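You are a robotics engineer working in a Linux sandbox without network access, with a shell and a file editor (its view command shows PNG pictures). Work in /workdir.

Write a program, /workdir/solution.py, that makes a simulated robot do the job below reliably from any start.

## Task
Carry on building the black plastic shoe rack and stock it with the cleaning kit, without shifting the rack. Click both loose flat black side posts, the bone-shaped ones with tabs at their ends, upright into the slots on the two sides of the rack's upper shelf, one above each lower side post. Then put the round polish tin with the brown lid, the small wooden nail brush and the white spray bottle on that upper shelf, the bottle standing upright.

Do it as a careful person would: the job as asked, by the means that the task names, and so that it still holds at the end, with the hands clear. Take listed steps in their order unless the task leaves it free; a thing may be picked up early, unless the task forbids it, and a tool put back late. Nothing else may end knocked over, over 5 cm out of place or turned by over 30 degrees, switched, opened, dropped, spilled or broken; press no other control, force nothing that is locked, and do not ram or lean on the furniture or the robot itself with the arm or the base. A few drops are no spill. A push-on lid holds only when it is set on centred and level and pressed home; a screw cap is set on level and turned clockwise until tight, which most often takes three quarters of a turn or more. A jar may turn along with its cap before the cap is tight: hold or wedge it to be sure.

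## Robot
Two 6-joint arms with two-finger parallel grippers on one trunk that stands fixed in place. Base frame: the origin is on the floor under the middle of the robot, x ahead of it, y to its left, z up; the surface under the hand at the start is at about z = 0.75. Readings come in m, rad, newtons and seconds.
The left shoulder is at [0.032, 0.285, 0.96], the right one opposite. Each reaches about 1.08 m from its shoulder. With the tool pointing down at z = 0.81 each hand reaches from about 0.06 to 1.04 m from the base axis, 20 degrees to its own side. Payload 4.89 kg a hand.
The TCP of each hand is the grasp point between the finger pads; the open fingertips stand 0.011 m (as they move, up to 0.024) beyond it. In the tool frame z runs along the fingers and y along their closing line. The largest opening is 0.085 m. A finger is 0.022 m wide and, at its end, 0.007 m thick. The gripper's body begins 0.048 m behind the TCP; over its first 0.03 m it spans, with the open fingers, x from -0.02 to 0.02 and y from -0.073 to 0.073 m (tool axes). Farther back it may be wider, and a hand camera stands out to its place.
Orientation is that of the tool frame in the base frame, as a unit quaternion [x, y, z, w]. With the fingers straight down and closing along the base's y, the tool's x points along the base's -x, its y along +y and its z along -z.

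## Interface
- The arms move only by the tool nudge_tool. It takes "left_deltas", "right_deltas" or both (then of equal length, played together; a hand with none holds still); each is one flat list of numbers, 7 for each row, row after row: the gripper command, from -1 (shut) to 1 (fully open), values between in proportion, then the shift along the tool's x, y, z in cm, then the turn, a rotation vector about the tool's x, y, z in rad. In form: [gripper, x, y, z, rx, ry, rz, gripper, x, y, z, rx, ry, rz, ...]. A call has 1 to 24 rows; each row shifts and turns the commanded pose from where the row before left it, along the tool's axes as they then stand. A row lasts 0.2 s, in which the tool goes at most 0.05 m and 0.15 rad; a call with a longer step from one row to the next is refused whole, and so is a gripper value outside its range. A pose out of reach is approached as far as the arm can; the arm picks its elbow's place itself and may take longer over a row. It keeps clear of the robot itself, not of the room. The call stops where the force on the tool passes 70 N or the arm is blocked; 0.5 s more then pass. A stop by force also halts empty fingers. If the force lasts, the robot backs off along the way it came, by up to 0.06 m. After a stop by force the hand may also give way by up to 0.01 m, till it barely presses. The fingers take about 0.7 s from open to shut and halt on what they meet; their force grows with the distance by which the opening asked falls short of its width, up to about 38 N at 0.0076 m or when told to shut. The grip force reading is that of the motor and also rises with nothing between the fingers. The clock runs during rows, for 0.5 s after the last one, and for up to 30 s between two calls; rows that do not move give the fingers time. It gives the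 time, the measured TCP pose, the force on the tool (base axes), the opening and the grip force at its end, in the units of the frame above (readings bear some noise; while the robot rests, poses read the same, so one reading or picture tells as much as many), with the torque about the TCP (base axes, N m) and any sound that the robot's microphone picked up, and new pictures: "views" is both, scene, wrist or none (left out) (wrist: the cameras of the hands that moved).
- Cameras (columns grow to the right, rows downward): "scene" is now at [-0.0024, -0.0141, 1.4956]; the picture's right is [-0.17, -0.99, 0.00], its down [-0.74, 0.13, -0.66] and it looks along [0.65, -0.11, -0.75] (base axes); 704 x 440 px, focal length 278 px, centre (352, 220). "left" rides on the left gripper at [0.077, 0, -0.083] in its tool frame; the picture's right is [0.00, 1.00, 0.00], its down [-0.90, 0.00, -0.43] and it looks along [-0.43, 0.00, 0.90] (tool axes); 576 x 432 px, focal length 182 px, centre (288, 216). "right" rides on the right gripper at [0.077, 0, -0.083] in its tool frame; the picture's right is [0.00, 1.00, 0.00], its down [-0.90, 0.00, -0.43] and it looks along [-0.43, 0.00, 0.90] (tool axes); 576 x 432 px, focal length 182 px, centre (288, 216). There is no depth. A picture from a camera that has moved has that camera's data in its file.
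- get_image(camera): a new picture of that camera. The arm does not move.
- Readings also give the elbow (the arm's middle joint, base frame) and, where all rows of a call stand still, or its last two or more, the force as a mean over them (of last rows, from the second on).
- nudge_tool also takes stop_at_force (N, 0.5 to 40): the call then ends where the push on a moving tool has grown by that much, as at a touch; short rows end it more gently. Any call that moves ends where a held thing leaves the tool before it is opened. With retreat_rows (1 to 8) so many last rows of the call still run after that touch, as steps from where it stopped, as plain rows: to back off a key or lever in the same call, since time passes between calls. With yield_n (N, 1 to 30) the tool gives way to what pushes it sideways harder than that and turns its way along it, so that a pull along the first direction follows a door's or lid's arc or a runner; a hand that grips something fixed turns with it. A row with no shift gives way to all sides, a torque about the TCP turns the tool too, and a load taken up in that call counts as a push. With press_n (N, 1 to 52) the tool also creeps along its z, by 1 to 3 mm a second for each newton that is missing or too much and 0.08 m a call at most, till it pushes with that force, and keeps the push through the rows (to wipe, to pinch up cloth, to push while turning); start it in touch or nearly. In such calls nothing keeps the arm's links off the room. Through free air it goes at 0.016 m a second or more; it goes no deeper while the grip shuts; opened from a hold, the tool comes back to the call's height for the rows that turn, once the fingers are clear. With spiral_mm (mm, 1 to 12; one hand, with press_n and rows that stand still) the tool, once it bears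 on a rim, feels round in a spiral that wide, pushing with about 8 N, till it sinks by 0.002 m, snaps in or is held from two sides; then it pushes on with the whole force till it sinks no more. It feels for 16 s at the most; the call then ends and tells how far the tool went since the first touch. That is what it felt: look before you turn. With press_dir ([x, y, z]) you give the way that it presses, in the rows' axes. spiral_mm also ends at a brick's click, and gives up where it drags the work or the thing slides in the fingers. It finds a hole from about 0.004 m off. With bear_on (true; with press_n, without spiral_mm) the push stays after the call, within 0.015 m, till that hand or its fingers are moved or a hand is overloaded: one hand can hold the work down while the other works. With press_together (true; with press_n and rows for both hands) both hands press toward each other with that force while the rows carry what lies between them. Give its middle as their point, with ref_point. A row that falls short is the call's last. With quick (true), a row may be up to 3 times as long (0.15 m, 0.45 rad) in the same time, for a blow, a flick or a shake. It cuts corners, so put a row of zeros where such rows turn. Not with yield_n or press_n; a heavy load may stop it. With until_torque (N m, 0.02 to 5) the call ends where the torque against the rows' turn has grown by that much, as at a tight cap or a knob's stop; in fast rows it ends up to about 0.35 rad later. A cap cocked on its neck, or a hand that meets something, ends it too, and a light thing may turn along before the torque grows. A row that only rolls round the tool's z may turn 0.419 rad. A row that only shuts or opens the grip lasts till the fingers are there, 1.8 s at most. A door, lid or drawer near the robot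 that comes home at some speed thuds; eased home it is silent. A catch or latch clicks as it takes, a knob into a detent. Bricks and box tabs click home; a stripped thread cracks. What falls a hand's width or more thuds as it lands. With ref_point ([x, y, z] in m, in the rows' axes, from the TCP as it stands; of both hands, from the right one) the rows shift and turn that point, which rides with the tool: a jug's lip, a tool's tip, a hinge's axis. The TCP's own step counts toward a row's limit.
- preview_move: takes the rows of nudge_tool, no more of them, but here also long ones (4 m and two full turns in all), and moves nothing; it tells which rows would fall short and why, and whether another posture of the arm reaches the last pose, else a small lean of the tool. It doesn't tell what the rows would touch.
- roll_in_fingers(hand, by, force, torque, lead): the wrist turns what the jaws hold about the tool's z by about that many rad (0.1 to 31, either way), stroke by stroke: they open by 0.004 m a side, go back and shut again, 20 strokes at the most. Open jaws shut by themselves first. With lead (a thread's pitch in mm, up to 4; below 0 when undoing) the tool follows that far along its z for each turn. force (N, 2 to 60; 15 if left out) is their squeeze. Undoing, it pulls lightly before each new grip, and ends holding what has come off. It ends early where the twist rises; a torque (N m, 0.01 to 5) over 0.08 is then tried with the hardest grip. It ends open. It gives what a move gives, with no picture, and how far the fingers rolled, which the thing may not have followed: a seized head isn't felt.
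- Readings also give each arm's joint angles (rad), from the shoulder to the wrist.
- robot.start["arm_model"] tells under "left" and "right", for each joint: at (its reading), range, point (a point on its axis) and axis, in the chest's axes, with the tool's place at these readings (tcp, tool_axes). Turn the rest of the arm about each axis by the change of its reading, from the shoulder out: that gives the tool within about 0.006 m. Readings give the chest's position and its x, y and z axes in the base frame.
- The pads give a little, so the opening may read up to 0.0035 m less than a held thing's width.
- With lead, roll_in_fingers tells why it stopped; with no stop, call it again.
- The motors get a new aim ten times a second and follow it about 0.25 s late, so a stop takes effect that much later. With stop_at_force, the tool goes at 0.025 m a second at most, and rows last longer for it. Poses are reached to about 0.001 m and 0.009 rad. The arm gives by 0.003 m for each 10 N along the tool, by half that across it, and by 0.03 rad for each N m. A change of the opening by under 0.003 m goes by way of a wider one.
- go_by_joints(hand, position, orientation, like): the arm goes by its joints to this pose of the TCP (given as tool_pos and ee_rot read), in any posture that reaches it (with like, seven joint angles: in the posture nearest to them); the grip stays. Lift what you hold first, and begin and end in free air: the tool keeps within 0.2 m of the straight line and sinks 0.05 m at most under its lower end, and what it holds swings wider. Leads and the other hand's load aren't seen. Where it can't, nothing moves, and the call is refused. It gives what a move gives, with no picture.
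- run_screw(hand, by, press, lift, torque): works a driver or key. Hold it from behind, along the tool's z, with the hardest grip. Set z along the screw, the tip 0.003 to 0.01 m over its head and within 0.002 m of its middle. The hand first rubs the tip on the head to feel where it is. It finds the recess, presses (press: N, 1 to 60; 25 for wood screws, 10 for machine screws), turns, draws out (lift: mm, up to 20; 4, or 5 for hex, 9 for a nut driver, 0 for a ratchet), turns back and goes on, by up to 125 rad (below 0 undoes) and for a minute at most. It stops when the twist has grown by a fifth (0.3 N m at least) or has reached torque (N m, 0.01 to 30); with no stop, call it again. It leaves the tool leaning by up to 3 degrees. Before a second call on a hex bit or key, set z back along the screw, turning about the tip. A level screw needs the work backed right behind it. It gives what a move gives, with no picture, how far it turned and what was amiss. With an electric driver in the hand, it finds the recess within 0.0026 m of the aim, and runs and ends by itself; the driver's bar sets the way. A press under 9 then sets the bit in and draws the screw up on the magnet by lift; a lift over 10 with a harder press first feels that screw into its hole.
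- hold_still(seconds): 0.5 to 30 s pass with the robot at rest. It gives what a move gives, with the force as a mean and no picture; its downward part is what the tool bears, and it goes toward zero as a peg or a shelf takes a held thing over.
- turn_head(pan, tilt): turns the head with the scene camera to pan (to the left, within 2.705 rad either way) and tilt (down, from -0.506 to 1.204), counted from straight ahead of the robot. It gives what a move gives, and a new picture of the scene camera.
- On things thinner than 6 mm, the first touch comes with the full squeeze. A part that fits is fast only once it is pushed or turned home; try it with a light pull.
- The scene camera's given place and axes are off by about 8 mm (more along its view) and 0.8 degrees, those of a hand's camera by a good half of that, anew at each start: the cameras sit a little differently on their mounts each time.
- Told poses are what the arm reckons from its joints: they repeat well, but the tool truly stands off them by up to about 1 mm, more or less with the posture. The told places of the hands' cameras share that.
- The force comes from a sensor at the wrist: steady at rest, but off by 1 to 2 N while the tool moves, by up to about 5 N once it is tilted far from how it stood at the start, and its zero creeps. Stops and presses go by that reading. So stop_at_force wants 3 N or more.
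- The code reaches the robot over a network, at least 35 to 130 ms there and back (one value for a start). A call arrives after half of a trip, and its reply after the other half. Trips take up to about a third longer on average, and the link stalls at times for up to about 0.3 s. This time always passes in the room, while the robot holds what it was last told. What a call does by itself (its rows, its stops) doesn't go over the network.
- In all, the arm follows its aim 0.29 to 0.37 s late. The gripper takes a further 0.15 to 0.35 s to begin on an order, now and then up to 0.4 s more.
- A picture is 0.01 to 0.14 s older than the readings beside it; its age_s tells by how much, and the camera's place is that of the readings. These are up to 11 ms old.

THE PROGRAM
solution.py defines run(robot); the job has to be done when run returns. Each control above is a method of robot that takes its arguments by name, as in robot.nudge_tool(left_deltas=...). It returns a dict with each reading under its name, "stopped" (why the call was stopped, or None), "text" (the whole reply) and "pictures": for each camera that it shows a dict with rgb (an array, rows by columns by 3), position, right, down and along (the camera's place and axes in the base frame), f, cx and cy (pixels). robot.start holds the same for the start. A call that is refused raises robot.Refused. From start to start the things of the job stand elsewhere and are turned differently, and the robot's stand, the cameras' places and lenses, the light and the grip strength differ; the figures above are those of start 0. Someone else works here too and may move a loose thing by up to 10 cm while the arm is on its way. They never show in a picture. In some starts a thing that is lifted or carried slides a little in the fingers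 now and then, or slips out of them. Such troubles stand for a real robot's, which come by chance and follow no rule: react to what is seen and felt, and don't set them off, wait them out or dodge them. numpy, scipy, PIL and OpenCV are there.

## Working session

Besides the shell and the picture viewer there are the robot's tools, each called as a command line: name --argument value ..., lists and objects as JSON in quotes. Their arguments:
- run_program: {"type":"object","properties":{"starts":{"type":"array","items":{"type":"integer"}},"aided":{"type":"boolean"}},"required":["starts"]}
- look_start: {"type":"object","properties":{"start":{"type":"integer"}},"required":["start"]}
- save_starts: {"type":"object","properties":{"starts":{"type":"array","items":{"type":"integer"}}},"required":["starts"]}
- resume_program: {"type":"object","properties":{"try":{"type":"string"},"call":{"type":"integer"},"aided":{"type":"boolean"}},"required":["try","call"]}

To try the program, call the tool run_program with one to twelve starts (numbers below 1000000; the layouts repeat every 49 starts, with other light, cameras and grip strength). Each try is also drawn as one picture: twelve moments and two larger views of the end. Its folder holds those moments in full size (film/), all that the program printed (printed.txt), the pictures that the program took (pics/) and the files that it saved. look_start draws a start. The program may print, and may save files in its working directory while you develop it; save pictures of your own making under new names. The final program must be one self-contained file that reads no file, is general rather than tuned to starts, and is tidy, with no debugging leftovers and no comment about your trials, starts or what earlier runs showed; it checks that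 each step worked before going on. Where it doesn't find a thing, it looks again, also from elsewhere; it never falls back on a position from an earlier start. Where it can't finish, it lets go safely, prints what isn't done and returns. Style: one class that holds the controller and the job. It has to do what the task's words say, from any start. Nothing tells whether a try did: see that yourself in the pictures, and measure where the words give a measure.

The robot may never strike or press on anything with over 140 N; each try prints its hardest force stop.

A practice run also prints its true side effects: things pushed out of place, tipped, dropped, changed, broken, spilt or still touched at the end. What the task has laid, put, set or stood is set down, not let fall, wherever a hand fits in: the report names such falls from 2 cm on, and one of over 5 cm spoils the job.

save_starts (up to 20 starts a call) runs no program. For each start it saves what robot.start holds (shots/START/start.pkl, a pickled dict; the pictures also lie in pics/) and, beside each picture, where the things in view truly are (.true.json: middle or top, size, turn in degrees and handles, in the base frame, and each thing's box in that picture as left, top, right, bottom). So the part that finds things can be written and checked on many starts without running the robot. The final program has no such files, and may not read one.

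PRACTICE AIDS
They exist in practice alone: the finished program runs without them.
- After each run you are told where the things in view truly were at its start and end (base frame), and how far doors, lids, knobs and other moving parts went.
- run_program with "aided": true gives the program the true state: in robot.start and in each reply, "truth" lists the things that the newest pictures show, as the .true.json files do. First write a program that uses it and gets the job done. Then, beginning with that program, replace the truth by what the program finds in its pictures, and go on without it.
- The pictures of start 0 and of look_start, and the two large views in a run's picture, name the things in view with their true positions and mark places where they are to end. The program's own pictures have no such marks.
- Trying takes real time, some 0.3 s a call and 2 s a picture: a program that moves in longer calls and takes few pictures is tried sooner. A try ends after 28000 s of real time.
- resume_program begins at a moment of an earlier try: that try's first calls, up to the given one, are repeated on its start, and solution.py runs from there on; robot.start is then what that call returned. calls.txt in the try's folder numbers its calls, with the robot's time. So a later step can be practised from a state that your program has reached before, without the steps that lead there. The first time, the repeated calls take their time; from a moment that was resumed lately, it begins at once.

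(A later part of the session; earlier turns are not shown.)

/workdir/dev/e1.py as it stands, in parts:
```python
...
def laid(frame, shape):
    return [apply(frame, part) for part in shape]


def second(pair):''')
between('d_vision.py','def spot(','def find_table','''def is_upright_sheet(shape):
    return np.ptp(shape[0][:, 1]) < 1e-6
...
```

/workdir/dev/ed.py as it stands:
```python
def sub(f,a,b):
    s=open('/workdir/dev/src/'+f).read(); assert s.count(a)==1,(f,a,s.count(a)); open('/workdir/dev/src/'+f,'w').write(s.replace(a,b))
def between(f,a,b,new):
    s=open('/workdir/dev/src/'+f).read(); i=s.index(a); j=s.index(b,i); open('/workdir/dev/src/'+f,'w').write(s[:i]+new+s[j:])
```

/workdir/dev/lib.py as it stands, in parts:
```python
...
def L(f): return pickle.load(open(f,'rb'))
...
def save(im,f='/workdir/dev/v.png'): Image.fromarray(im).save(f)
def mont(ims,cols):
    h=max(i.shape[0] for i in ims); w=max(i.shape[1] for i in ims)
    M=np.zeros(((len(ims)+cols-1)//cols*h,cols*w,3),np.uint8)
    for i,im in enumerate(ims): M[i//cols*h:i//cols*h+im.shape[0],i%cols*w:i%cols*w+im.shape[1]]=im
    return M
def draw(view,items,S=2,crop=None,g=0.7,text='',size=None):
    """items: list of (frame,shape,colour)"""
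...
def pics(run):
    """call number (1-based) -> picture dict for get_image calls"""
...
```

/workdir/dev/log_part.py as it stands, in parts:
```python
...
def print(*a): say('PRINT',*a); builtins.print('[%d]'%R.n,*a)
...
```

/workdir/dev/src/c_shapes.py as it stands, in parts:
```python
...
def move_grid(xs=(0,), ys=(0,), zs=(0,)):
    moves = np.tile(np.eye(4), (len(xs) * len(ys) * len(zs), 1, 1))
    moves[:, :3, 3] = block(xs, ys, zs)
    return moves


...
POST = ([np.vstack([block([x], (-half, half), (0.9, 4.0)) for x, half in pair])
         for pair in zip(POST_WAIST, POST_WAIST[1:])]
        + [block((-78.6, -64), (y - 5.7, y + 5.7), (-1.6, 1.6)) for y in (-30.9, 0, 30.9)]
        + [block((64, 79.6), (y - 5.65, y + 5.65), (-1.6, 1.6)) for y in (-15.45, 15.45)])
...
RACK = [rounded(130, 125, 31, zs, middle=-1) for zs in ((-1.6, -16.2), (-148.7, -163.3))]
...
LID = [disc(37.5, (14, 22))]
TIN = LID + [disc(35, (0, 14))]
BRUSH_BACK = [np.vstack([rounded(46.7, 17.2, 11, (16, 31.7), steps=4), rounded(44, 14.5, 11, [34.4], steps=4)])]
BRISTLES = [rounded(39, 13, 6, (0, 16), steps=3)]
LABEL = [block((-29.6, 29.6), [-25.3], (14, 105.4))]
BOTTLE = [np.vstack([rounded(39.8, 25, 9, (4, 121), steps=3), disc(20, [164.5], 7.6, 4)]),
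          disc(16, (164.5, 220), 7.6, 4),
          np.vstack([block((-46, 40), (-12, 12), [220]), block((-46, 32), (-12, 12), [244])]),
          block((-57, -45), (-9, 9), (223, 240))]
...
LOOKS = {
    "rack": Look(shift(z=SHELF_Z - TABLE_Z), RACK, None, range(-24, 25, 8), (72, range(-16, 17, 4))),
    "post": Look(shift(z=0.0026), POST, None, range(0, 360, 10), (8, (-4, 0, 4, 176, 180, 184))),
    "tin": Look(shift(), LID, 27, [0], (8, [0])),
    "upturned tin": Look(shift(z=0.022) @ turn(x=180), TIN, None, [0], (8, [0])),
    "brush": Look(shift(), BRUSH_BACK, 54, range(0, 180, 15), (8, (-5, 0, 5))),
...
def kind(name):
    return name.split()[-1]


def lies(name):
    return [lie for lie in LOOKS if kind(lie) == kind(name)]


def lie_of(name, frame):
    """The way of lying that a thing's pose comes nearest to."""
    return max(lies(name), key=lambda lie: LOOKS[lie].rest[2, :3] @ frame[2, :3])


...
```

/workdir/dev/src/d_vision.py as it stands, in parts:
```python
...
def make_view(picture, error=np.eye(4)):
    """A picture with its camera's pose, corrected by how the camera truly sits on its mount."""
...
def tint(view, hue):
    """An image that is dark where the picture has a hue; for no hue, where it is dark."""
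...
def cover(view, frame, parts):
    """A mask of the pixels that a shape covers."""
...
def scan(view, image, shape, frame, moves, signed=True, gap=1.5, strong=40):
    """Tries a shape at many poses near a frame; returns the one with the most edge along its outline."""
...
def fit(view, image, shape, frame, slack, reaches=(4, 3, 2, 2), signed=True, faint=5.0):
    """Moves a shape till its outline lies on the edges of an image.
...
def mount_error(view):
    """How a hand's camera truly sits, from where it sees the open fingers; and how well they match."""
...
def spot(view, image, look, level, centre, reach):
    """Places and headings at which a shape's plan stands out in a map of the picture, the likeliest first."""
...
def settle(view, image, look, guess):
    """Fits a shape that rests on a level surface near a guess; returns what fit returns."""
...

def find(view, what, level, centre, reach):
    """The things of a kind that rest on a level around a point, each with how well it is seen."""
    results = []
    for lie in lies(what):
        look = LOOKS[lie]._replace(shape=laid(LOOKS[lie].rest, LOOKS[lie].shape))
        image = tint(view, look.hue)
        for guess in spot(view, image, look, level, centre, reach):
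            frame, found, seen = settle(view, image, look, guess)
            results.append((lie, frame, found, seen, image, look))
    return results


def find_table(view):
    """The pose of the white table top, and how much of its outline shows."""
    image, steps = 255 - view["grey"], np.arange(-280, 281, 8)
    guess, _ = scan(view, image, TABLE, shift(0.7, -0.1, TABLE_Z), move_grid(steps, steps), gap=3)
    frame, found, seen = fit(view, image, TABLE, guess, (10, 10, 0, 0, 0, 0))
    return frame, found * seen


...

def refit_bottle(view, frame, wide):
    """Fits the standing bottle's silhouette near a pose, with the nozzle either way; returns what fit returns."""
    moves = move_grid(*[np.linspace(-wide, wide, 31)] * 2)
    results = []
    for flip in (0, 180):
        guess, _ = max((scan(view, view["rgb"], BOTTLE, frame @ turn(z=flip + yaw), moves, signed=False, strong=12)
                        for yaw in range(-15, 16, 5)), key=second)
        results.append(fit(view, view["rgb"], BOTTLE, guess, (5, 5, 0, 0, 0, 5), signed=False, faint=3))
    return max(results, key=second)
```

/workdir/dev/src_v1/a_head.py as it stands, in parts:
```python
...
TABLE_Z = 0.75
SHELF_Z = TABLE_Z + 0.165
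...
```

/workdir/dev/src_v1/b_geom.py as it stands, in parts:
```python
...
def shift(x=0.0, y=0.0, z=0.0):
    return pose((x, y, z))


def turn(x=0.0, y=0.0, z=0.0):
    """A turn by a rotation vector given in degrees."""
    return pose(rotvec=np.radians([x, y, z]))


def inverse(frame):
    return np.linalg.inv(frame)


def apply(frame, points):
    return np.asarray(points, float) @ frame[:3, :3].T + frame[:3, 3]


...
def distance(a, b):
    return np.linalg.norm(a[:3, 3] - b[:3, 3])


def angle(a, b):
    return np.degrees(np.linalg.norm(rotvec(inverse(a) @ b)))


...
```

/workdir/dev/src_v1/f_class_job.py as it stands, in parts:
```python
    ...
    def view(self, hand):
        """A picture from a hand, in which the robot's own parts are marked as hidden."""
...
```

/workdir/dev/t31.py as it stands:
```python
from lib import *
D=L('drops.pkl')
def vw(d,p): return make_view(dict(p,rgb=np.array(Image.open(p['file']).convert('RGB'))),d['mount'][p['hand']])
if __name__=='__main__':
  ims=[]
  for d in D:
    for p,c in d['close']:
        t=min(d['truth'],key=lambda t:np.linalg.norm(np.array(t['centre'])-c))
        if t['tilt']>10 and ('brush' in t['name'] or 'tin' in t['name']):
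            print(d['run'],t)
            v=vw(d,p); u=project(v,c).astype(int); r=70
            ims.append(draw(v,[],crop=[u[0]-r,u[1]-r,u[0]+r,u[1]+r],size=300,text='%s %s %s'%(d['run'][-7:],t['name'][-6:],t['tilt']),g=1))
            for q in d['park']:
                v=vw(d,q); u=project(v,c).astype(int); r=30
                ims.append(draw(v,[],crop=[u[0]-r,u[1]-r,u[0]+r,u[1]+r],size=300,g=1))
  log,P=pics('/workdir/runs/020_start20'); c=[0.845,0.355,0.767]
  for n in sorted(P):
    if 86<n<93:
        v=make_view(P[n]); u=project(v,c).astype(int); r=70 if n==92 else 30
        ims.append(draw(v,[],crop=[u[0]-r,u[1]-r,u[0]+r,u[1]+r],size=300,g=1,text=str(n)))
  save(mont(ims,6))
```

```bash
cd /workdir/dev; cat > e2.py <<'E'
from ed import *
between('d_vision.py','def find(view','def find_table','''def fit_bottle(view, lie, place, wide):
    """Fits the bottle's silhouette near a place, with the nozzle either way; returns what fit returns."""
    moves = move_grid(*[np.arange(-wide, wide + 0.1, 1.6)] * 2)
    results = []
    for flip in (0, 180):
        shape = laid(LOOKS[lie].rest @ turn(z=flip), BOTTLE)
        guess, _ = max((scan(view, view["rgb"], shape, place @ turn(z=yaw), moves, signed=False, strong=12)
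                        for yaw in range(-15, 16, 5)), key=second)
        results.append(fit(view, view["rgb"], shape, guess, (5, 5, 0, 0, 0, 5), signed=False, faint=3))
    return max(results, key=second)


def find(view, lie, level, centre, reach):
    """The things that lie in a certain way on a level around a point, each with how well it is seen."""
    look = LOOKS[lie]._replace(shape=laid(LOOKS[lie].rest, LOOKS[lie].shape))
    image = tint(view, look.hue)
    results = []
    for guess in spot(view, image, look, level, centre, reach):
        place, found, seen = settle(view, image, look, guess)
        hidden = view["hidden"]
        if kind(lie) == "brush" != lie:
            hidden = hidden | cover(view, place @ look.rest, BRISTLES)
            place, found, _ = fit(dict(view, hidden=hidden), image, look.shape, place, (8, 8, 0, 0, 0, 8))
        depth = 220 - image[(cover(view, place, look.shape) > 0) & (hidden == 0)]
        if found > 0.72 and seen > 0.5 and len(depth) > 40 and np.mean(depth > 12) > 0.6:
            quality = found ** 3 * seen * len(depth) ** 0.25 * (depth.mean() / np.percentile(depth, 90)) ** 2
            if kind(lie) == "bottle":
                ends = [place] if lie == "bottle" else [place, place @ turn(z=180)]
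                place, found, _ = max((fit_bottle(view, lie, end, 8) for end in ends), key=second)
                quality *= found ** 3
            results.append((place @ look.rest, quality, found))
    return results


''')
s=open('src/d_vision.py').read(); open('src/d_vision.py','w').write(s[:s.index('\n\ndef refit_bottle')]+'')
E
python3 e2.py; tail -5 src/d_vision.py; cat > t35.py <<'E'
from t31 import *
import time
ims=[]
for d in D:
    for t in d['truth']:
        if 'bottle' in t['name'] and t['centre'][2]<.9:
            c=np.array(t['centre'])
            for p in d['park']:
                v=vw(d,p); out=[]; t0=time.time()
                for lie in lies('bottle'):
                    for F,q,f in find(v,lie,.75,c,.15):
                        e=np.linalg.norm(apply(F,[0,0,.1225])-c); out.append('%s e%2.0f f%.2f q%.2f'%(lie[:4],e*1e3,f,q))
                        if t['tilt']>10: ims.append(draw(v,[(F,BOTTLE,(255,0,0))],crop='auto',size=260,text=out[-1],g=1))
                print(d['run'][-7:],t['tilt'],c[2],*out,'%.1fs'%(time.time()-t0),sep=' | ')
save(mont(ims,7))
E
python3 t35.py
```

```text
        pixels = project(view, places)
        rgb = sample(view["rgb"], pixels)
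        white |= in_sight(view, pixels) & (rgb.min(2) > 150) & (np.ptp(rgb, axis=2) < 25)
    clear = cv2.erode(white, np.ones((19, 19)), borderType=cv2.BORDER_CONSTANT, borderValue=0)
    return places[::4, ::4, :2][clear[::4, ::4] > 0]
_start0 | 90 | 0.775 | flat e10 f0.75 q0.66 | 0.9s
_start0 | 90 | 0.775 | flat e 5 f0.83 q1.25 | 1.0s
_start1 | 90 | 0.799 | side e 9 f0.74 q0.59 | 0.5s
_start1 | 90 | 0.799 | 0.2s
_start2 | 0 | 0.872 | bott e 7 f0.79 q0.97 | bott e 7 f0.81 q1.05 | flat e121 f0.67 q0.87 | 0.9s
_start2 | 0 | 0.872 | bott e 8 f0.74 q0.34 | 0.5s
_start4 | 0 | 0.872 | bott e 8 f0.78 q0.74 | side e131 f0.61 q0.22 | 0.8s
_start4 | 0 | 0.872 | bott e 9 f0.78 q0.86 | bott e 9 f0.77 q0.83 | 0.4s
_start5 | 0 | 0.872 | 0.1s
_start5 | 0 | 0.872 | bott e 8 f0.67 q0.62 | 0.5s
_start6 | 90 | 0.775 | flat e 9 f0.87 q1.05 | 1.0s
_start6 | 90 | 0.775 | flat e 9 f0.69 q0.70 | 0.8s
_start7 | 90 | 0.775 | flat e 7 f0.83 q0.98 | 0.7s
_start7 | 90 | 0.775 | flat e11 f0.77 q0.90 | 0.9s
_start8 | 0 | 0.872 | bott e11 f0.76 q0.61 | 0.5s
_start8 | 0 | 0.872 | 0.1s
_start9 | 0 | 0.872 | bott e 8 f0.74 q1.11 | bott e 8 f0.75 q1.14 | 0.6s
_start9 | 0 | 0.872 | bott e10 f0.73 q0.72 | 0.4s
```

View /workdir/dev/v.png

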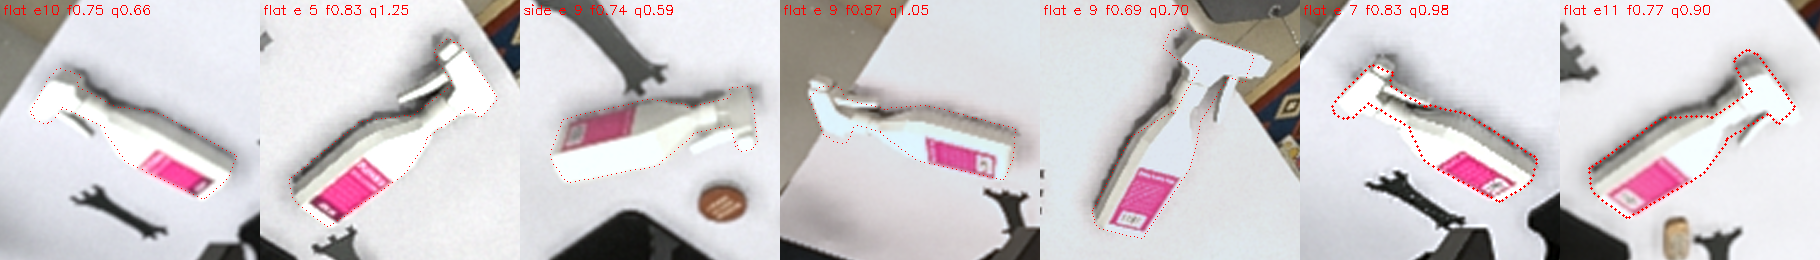

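```bash
cd /workdir/dev; cat > t36.py <<'E'
from t31 import *
import time
LAY=L('lay.pkl')
cases=[]
for d in D:
    for t in d['truth']:
        if 'bottle' in t['name'] and t['centre'][2]<.9:
            cases.append((d['run'][-7:],t['tilt'],np.array(t['centre']),[vw(d,p) for p in d['park']]))
seen=set()
for run in sorted(glob.glob('/workdir/runs/01[45]_*')+glob.glob('/workdir/runs/020_*')):
    s=int(run.split('start')[1])
    if s in seen: continue
    seen.add(s); log,P=pics(run); ns=sorted(P)[:2]
    cases.append((run[-11:],0,np.array([*LAY[s]['bottle'][:2],.872]),[make_view(P[n],mount_error(make_view(P[n]))[0]) for n in ns]))
def head(v,F):
    return max(scan(v,v['rgb'],laid(turn(z=f),BOTTLE[1:]),F,move_grid((-2,0,2),(-2,0,2),(-2,0,2)),signed=False,strong=12)[1] for f in (0,180))
def label(v,F):
    im=tint(v,-19); G=max((F,F@turn(z=180)),key=lambda G:-apply(inverse(G),v['camera'][:3,3])[1])
    m=(cover(v,G,LABEL)>0); ok=m&(v['hidden']==0)
    return '%.2f(%d)'%(np.mean(im[ok]<200) if ok.any() else -1,ok.sum())
for name,tilt,c,vs in cases:
    out=[]
    for i,v in enumerate(vs):
        for lie in lies('bottle'):
            last=None
            for F,q,f in find(v,lie,.75,c,.2):
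                if last is not None and distance(F,last)<.01: continue
                last=F; e=np.linalg.norm(apply(F,[0,0,.1225])-c); out.append('%s%s q%.2f h%.2f/%.2f l%s'%(lie[:4],'' if e<.025 else ' WRONG',q,head(v,F),head(vs[1-i],F),label(vs[1-i],F)))
    print(name,tilt,*out,sep=' | ')
E
python3 t36.py
```

```text
_start0 | 90 | flat q0.65 h0.88/0.82 l0.96(516) | flat q1.22 h0.90/0.92 l0.95(317)
_start1 | 90 | side q0.57 h0.80/0.84 l0.00(61)
_start2 | 0 | bott q0.96 h0.76/0.90 l0.88(211) | flat WRONG q0.94 h0.75/0.34 l0.36(427) | bott q0.37 h0.87/0.74 l0.82(404)
_start4 | 0 | bott q0.73 h0.91/0.80 l0.77(478) | side WRONG q0.23 h0.69/0.30 l0.34(433) | bott q0.88 h0.90/0.93 l0.88(267)
_start5 | 0 | bott q0.66 h0.79/0.85 l0.00(91)
_start6 | 90 | flat q1.04 h0.86/0.86 l0.81(700) | flat q0.64 h0.82/0.86 l0.81(336)
_start7 | 90 | flat q1.02 h0.92/0.86 l0.96(386) | flat q0.96 h0.82/0.92 l0.96(270) | side q0.05 h0.73/0.71 l0.07(374)
_start8 | 0 | bott q0.60 h0.85/0.88 l0.00(65)
_start9 | 0 | bott q1.14 h0.90/0.95 l0.83(390) | bott q0.72 h0.95/0.87 l0.94(544)
/014_start1 | 0 | bott q0.45 h0.89/0.94 l0.88(264) | bott q0.40 h0.96/0.92 l0.89(491)
014_start10 | 0 | bott q0.65 h0.77/0.91 l0.72(232) | side WRONG q0.11 h0.69/0.35 l0.52(87)
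014_start13 | 0 | bott q0.65 h0.98/0.86 l0.68(221) | flat WRONG q0.50 h0.75/0.28 l0.33(240) | bott q0.47 h0.92/0.96 l0.88(368) | side WRONG q0.36 h0.85/0.16 l0.42(340)
014_start17 | 0 | bott q1.37 h0.91/0.82 l0.86(519) | bott q1.10 h0.89/0.91 l0.89(359)
/014_start3 | 0 | bott q1.92 h0.90/0.69 l0.80(695) | bott q1.40 h0.85/0.88 l0.91(610)
014_start48 | 0 | bott q1.02 h0.87/0.82 l0.79(416) | bott q0.51 h0.88/0.85 l0.88(444)
015_start11 | 0 | bott q0.72 h0.90/0.93 l0.69(229) | bott q0.58 h0.94/0.90 l0.90(413) | side WRONG q0.17 h0.76/0.16 l0.49(277)
015_start12 | 0 | bott q0.71 h0.91/0.80 l0.76(631) | side WRONG q0.09 h0.39/0.33 l0.11(363) | bott q0.73 h0.91/0.82 l0.88(490)
015_start14 | 0 | bott q0.71 h0.88/0.94 l0.00(31) | side WRONG q0.24 h0.70/0.12 l0.00(222)
/015_start2 | 0 | bott q0.76 h0.82/0.90 l0.66(274) | flat WRONG q0.82 h0.65/0.23 l0.33(462) | bott q0.37 h0.89/0.79 l0.88(414)
/015_start4 | 0 | bott q0.61 h0.87/0.70 l0.63(469) | side WRONG q0.31 h0.80/0.21 l0.51(414) | bott q1.17 h0.89/0.93 l0.91(205)
/015_start5 | 0 | bott q0.68 h0.93/0.92 l0.00(39) | side WRONG q0.22 h0.70/0.43 l0.00(212)
/015_start6 | 0 | bott q0.47 h0.85/0.91 l0.00(85) | side WRONG q0.26 h0.55/0.20 l0.00(223)
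/015_start7 | 0 | bott q0.57 h0.93/0.84 l0.81(150) | bott q0.42 h0.83/0.91 l0.87(192) | side WRONG q0.26 h0.69/0.25 l0.30(298)
/015_start8 | 0 | bott q0.61 h0.92/0.90 l0.00(61)
/015_start9 | 0 | bott q1.17 h0.88/0.95 l0.93(427) | bott q0.75 h0.97/0.86 l0.95(554)
020_start16 | 0 | bott q0.37 h0.90/0.93 l0.75(156) | bott q0.43 h0.94/0.89 l0.84(281) | side WRONG q0.25 h0.72/0.20 l0.20(122)
020_start18 | 0 | bott q0.64 h0.92/0.87 l0.00(51) | side WRONG q0.17 h0.73/0.51 l0.00(263)
020_start19 | 0 | bott q1.05 h0.87/0.71 l0.70(658) | side WRONG q0.15 h0.52/0.54 l0.00(336) | bott q0.97 h0.95/0.87 l0.96(517)
020_start20 | 0 | bott q0.25 h0.78/0.60 l0.50(423) | bott q0.47 h0.77/0.76 l0.70(399) | side WRONG q0.35 h0.78/0.21 l0.20(438) | bott q1.18 h0.93/0.76 l0.88(349)
020_start22 | 0 | bott q0.36 h0.99/0.89 l0.21(76)
020_start24 | 0 | bott q0.82 h0.89/0.95 l0.86(244) | bott q0.57 h0.96/0.88 l0.93(460)
020_start25 | 0
020_start26 | 0 | bott q1.15 h0.90/0.84 l0.78(451) | bott q0.85 h0.92/0.89 l0.94(519)
020_start27 | 0 | bott q0.45 h0.90/0.96 l0.29(72)
020_start28 | 0 | bott q0.39 h0.77/0.65 l0.74(462) | bott q1.29 h0.85/0.70 l0.84(342) | flat WRONG q0.24 h0.54/0.37 l0.66(296)
020_start29 | 0 | bott q0.59 h0.90/0.75 l0.85(301) | bott q0.42 h0.82/0.88 l0.92(444)
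020_start30 | 0 | bott q0.61 h0.83/0.86 l0.00(59)
```

```bash
cd /workdir/dev; cat > e3.py <<'E'
from ed import *
between('d_vision.py','def fit_bottle(','def find_table','''def find(view, lie, level, centre, reach):
    """The things that lie in a certain way on a level around a point, each with how well it is seen."""
    look = LOOKS[lie]._replace(shape=laid(LOOKS[lie].rest, LOOKS[lie].shape))
    image = tint(view, look.hue)
    fallen = lie != kind(lie)
    results = []
    for guess in spot(view, image, look, level, centre, reach):
        place, found, seen = settle(view, image, look, guess)
        hidden = view["hidden"]
        if fallen and kind(lie) == "brush":
            hidden = hidden | cover(view, place @ look.rest, BRISTLES)
            place, found, _ = fit(dict(view, hidden=hidden), image, look.shape, place, (8, 8, 0, 0, 0, 8))
        depth = 220 - image[(cover(view, place, look.shape) > 0) & (hidden == 0)]
        if found > 0.72 and seen > 0.5 and len(depth) > 40 and np.mean(depth > 12) > 0.6:
            evenness = depth.mean() / np.percentile(depth, 90)
            quality = look.odds * found ** 3 * seen * len(depth) ** 0.25 * evenness ** 2
            ends = (0, 180) if fallen and kind(lie) == "bottle" else [0]
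            results += [(place @ turn(z=end) @ look.rest, quality) for end in ends]
    return results


def head_shows(views, frame):
    """How much of the neck and head of a bottle in some pose shows in some pictures."""
    moves = move_grid(*[np.arange(-9, 10, 3)] * 2)
    return np.mean([max(scan(view, view["rgb"], BOTTLE[1:], frame @ turn(z=flip), moves, signed=False, strong=12)[1]
                        for flip in (0, 180)) for view in views])


def fit_bottle(view, frame):
    """Fits the bottle's silhouette near a pose, with the nozzle either way; returns what fit returns."""
    rest = LOOKS[lie_of("bottle", frame)].rest
    moves = move_grid(*[np.linspace(-24, 24, 31)] * 2)
    results = []
    for flip in (0, 180):
        shape = laid(rest @ turn(z=flip), BOTTLE)
        guess, _ = max((scan(view, view["rgb"], shape, frame @ inverse(rest) @ turn(z=yaw), moves, signed=False, strong=12)
                        for yaw in range(-15, 16, 5)), key=second)
        results.append(fit(view, view["rgb"], shape, guess, (5, 5, 0, 0, 0, 5), signed=False, faint=3))
    place, found, seen = max(results, key=second)
    return place @ rest, found, seen


''')
between('c_shapes.py','# For each kind of thing and each way','# How each kind','''# For each kind of thing and each way in which it may lie: its pose over the place where it rests, how
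# likely that is, the shape that shows, that shape's hue (none if it is dark), the headings at which it
# is looked for, and by what shift and turns a first guess may be off.
Look = collections.namedtuple("Look", "rest odds shape hue headings doubt")
LOOKS = {
    "rack": Look(shift(z=SHELF_Z - TABLE_Z), 1, RACK, None, range(-24, 25, 8), (72, range(-16, 17, 4))),
    "post": Look(shift(z=0.0026), 1, POST, None, range(0, 360, 10), (8, (-4, 0, 4, 176, 180, 184))),
    "tin": Look(shift(), 1, LID, 27, [0], (8, [0])),
    "upturned tin": Look(shift(z=0.022) @ turn(x=180), 0.05, TIN, None, [0], (8, [0])),
    "brush": Look(shift(), 1, BRUSH_BACK, 54, range(0, 180, 15), (8, (-5, 0, 5))),
    "upturned brush": Look(shift(z=0.0344) @ turn(x=180), 0.8, BRUSH_BACK, 54, range(0, 180, 15), (8, (-5, 0, 5))),
    "sideways brush": Look(shift(y=0.017, z=0.0172) @ turn(x=90), 0.6, BRUSH_BACK, 54, range(0, 360, 15), (12, (-5, 0, 5))),
    "bottle": Look(shift(), 1, LABEL, -19, range(0, 180, 30), (36, range(0, 360, 15))),
    "flat bottle": Look(shift(x=-0.0597, z=0.025) @ turn(z=-90) @ turn(x=-90), 0.6, LABEL, -19,
                        range(0, 180, 15), (8, (-5, 0, 5))),
    "sideways bottle": Look(shift(x=-0.0597, z=0.04) @ turn(y=90), 0.4, LABEL, -19,
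                            range(0, 180, 30), (36, range(0, 360, 15))),
}

''')
E
python3 e3.py; python3 - <<'E'
s=open('/workdir/dev/t36.py').read()
s=s[:s.index('def head(')]+'''
for name,tilt,c,vs in cases:
    out=[]
    for v in vs:
        for lie in lies('bottle'):
            for F,q in find(v,lie,.75,c,.2):
                h=head_shows(vs,F); e=np.linalg.norm(apply(F,[0,0,.1225])-c); out.append((e<.03,q*h**6,h,lie[:4],e))
    r=max([o[1:] for o in out if o[0]],default=(0,0,'',0)); w=max([o[1:] for o in out if not o[0]],default=(0,0,'',0))
    print(name,tilt,'right %.2f h%.2f %s e%.3f'%r,'  wrong %.2f h%.2f %s e%.3f'%w)
for d in D:
    for p,c in d['close']:
        t=min(d['truth'],key=lambda t:np.linalg.norm(np.array(t['centre'])-c))
        if t['tilt']>10 and 'bottle' in t['name']:
            vs=[vw(d,q) for q in d['park']]
            F=max([(F,q*head_shows(vs,F)**6) for v in vs for lie in lies('bottle') for F,q in find(v,lie,.75,c,.2)],key=second)[0]
            G,f,s=fit_bottle(vw(d,p),F); print(lie_of('bottle',F),d6(F,G).round(1),round(f,2),round(s,2),apply(inverse(G),c)*1e3,[d6(G,H).round(1) for H,q in find(vw(d,p),'flat bottle',.75,c,.2) if angle(G,H)<90])
'''
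open('/workdir/dev/t36.py','w').write(s)
E
python3 t36.py
```

```text
_start0 90 right 0.61 h0.88 flat e0.008   wrong 0.02 h0.48 flat e0.126
_start1 90 right 0.20 h0.83 side e0.009   wrong 0.00 h0.27 side e0.126
_start2 0 right 0.73 h0.85 bott e0.006   wrong 0.04 h0.54 flat e0.120
_start4 0 right 1.14 h0.92 bott e0.009   wrong 0.02 h0.61 side e0.127
_start5 0 right 0.74 h0.84 bott e0.007   wrong 0.00 h0.00  e0.000
_start6 90 right 0.54 h0.87 flat e0.008   wrong 0.00 h0.28 flat e0.128
_start7 90 right 0.51 h0.87 flat e0.007   wrong 0.01 h0.56 side e0.035
_start8 0 right 0.49 h0.84 bott e0.011   wrong 0.00 h0.00  e0.000
_start9 0 right 1.63 h0.92 bott e0.009   wrong 0.00 h0.00  e0.000
/014_start1 0 right 1.28 h0.94 bott e0.009   wrong 0.00 h0.00  e0.000
014_start10 0 right 0.55 h0.86 bott e0.005   wrong 0.00 h0.48 side e0.122
014_start13 0 right 0.90 h0.94 bott e0.010   wrong 0.05 h0.59 flat e0.114
014_start17 0 right 1.16 h0.89 bott e0.009   wrong 0.00 h0.00  e0.000
/014_start3 0 right 1.24 h0.87 bott e0.009   wrong 0.00 h0.00  e0.000
014_start48 0 right 0.83 h0.87 bott e0.010   wrong 0.00 h0.00  e0.000
015_start11 0 right 0.89 h0.92 bott e0.010   wrong 0.00 h0.34 side e0.118
015_start12 0 right 0.97 h0.89 bott e0.008   wrong 0.00 h0.31 side e0.099
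015_start14 0 right 1.08 h0.92 bott e0.009   wrong 0.01 h0.57 side e0.095
/015_start2 0 right 0.70 h0.86 bott e0.008   wrong 0.01 h0.43 flat e0.120
/015_start4 0 right 1.35 h0.92 bott e0.007   wrong 0.00 h0.43 side e0.134
/015_start5 0 right 1.02 h0.94 bott e0.008   wrong 0.00 h0.47 side e0.101
/015_start6 0 right 0.53 h0.90 bott e0.009   wrong 0.00 h0.47 side e0.094
/015_start7 0 right 0.45 h0.88 bott e0.008   wrong 0.00 h0.39 side e0.096
/015_start8 0 right 0.77 h0.95 bott e0.011   wrong 0.00 h0.00  e0.000
/015_start9 0 right 1.55 h0.92 bott e0.009   wrong 0.00 h0.00  e0.000
020_start16 0 right 0.48 h0.92 bott e0.007   wrong 0.04 h0.72 side e0.093
020_start18 0 right 0.59 h0.90 bott e0.009   wrong 0.02 h0.62 side e0.090
020_start19 0 right 1.21 h0.91 bott e0.010   wrong 0.01 h0.50 side e0.110
020_start20 0 right 0.86 h0.87 bott e0.009   wrong 0.01 h0.54 side e0.120
020_start22 0 right 0.31 h0.95 bott e0.010   wrong 0.00 h0.00  e0.000
020_start24 0 right 1.24 h0.91 bott e0.009   wrong 0.00 h0.00  e0.000
020_start25 0 right 0.00 h0.00  e0.000   wrong 0.00 h0.00  e0.000
020_start26 0 right 1.31 h0.90 bott e0.010   wrong 0.00 h0.00  e0.000
020_start27 0 right 0.52 h0.95 bott e0.007   wrong 0.00 h0.00  e0.000
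020_start28 0 right 0.63 h0.81 bott e0.009   wrong 0.01 h0.53 flat e0.109
020_start29 0 right 0.64 h0.86 bott e0.009   wrong 0.00 h0.00  e0.000
020_start30 0 right 0.72 h0.87 bott e0.007   wrong 0.00 h0.00  e0.000
flat bottle [-1.5  0.  -1.   0.   0.4 -0. ] 0.69 1.0 [ -7.395   0.    123.701] [array([ 2.1,  0. ,  1.4,  0. , -0.5,  0. ])]
sideways bottle [ 0.   0.8  0.1  0.4  0.  -0. ] 0.56 1.0 [ -9.      0.247 122.734] []
flat bottle [ 0.8  0.  -0.9  0.  -0.3  0. ] 0.68 1.0 [  7.575   0.    123.258] [array([-0.2,  0. ,  1.3,  0. ,  0.1, -0. ])]
flat bottle [-0.9 -0.  -0.3  0.  -0.5  0. ] 0.76 1.0 [  9.433  -0.    123.192] [array([ 1.4, -0. ,  0.9,  0. , -0.1,  0. ])]
```

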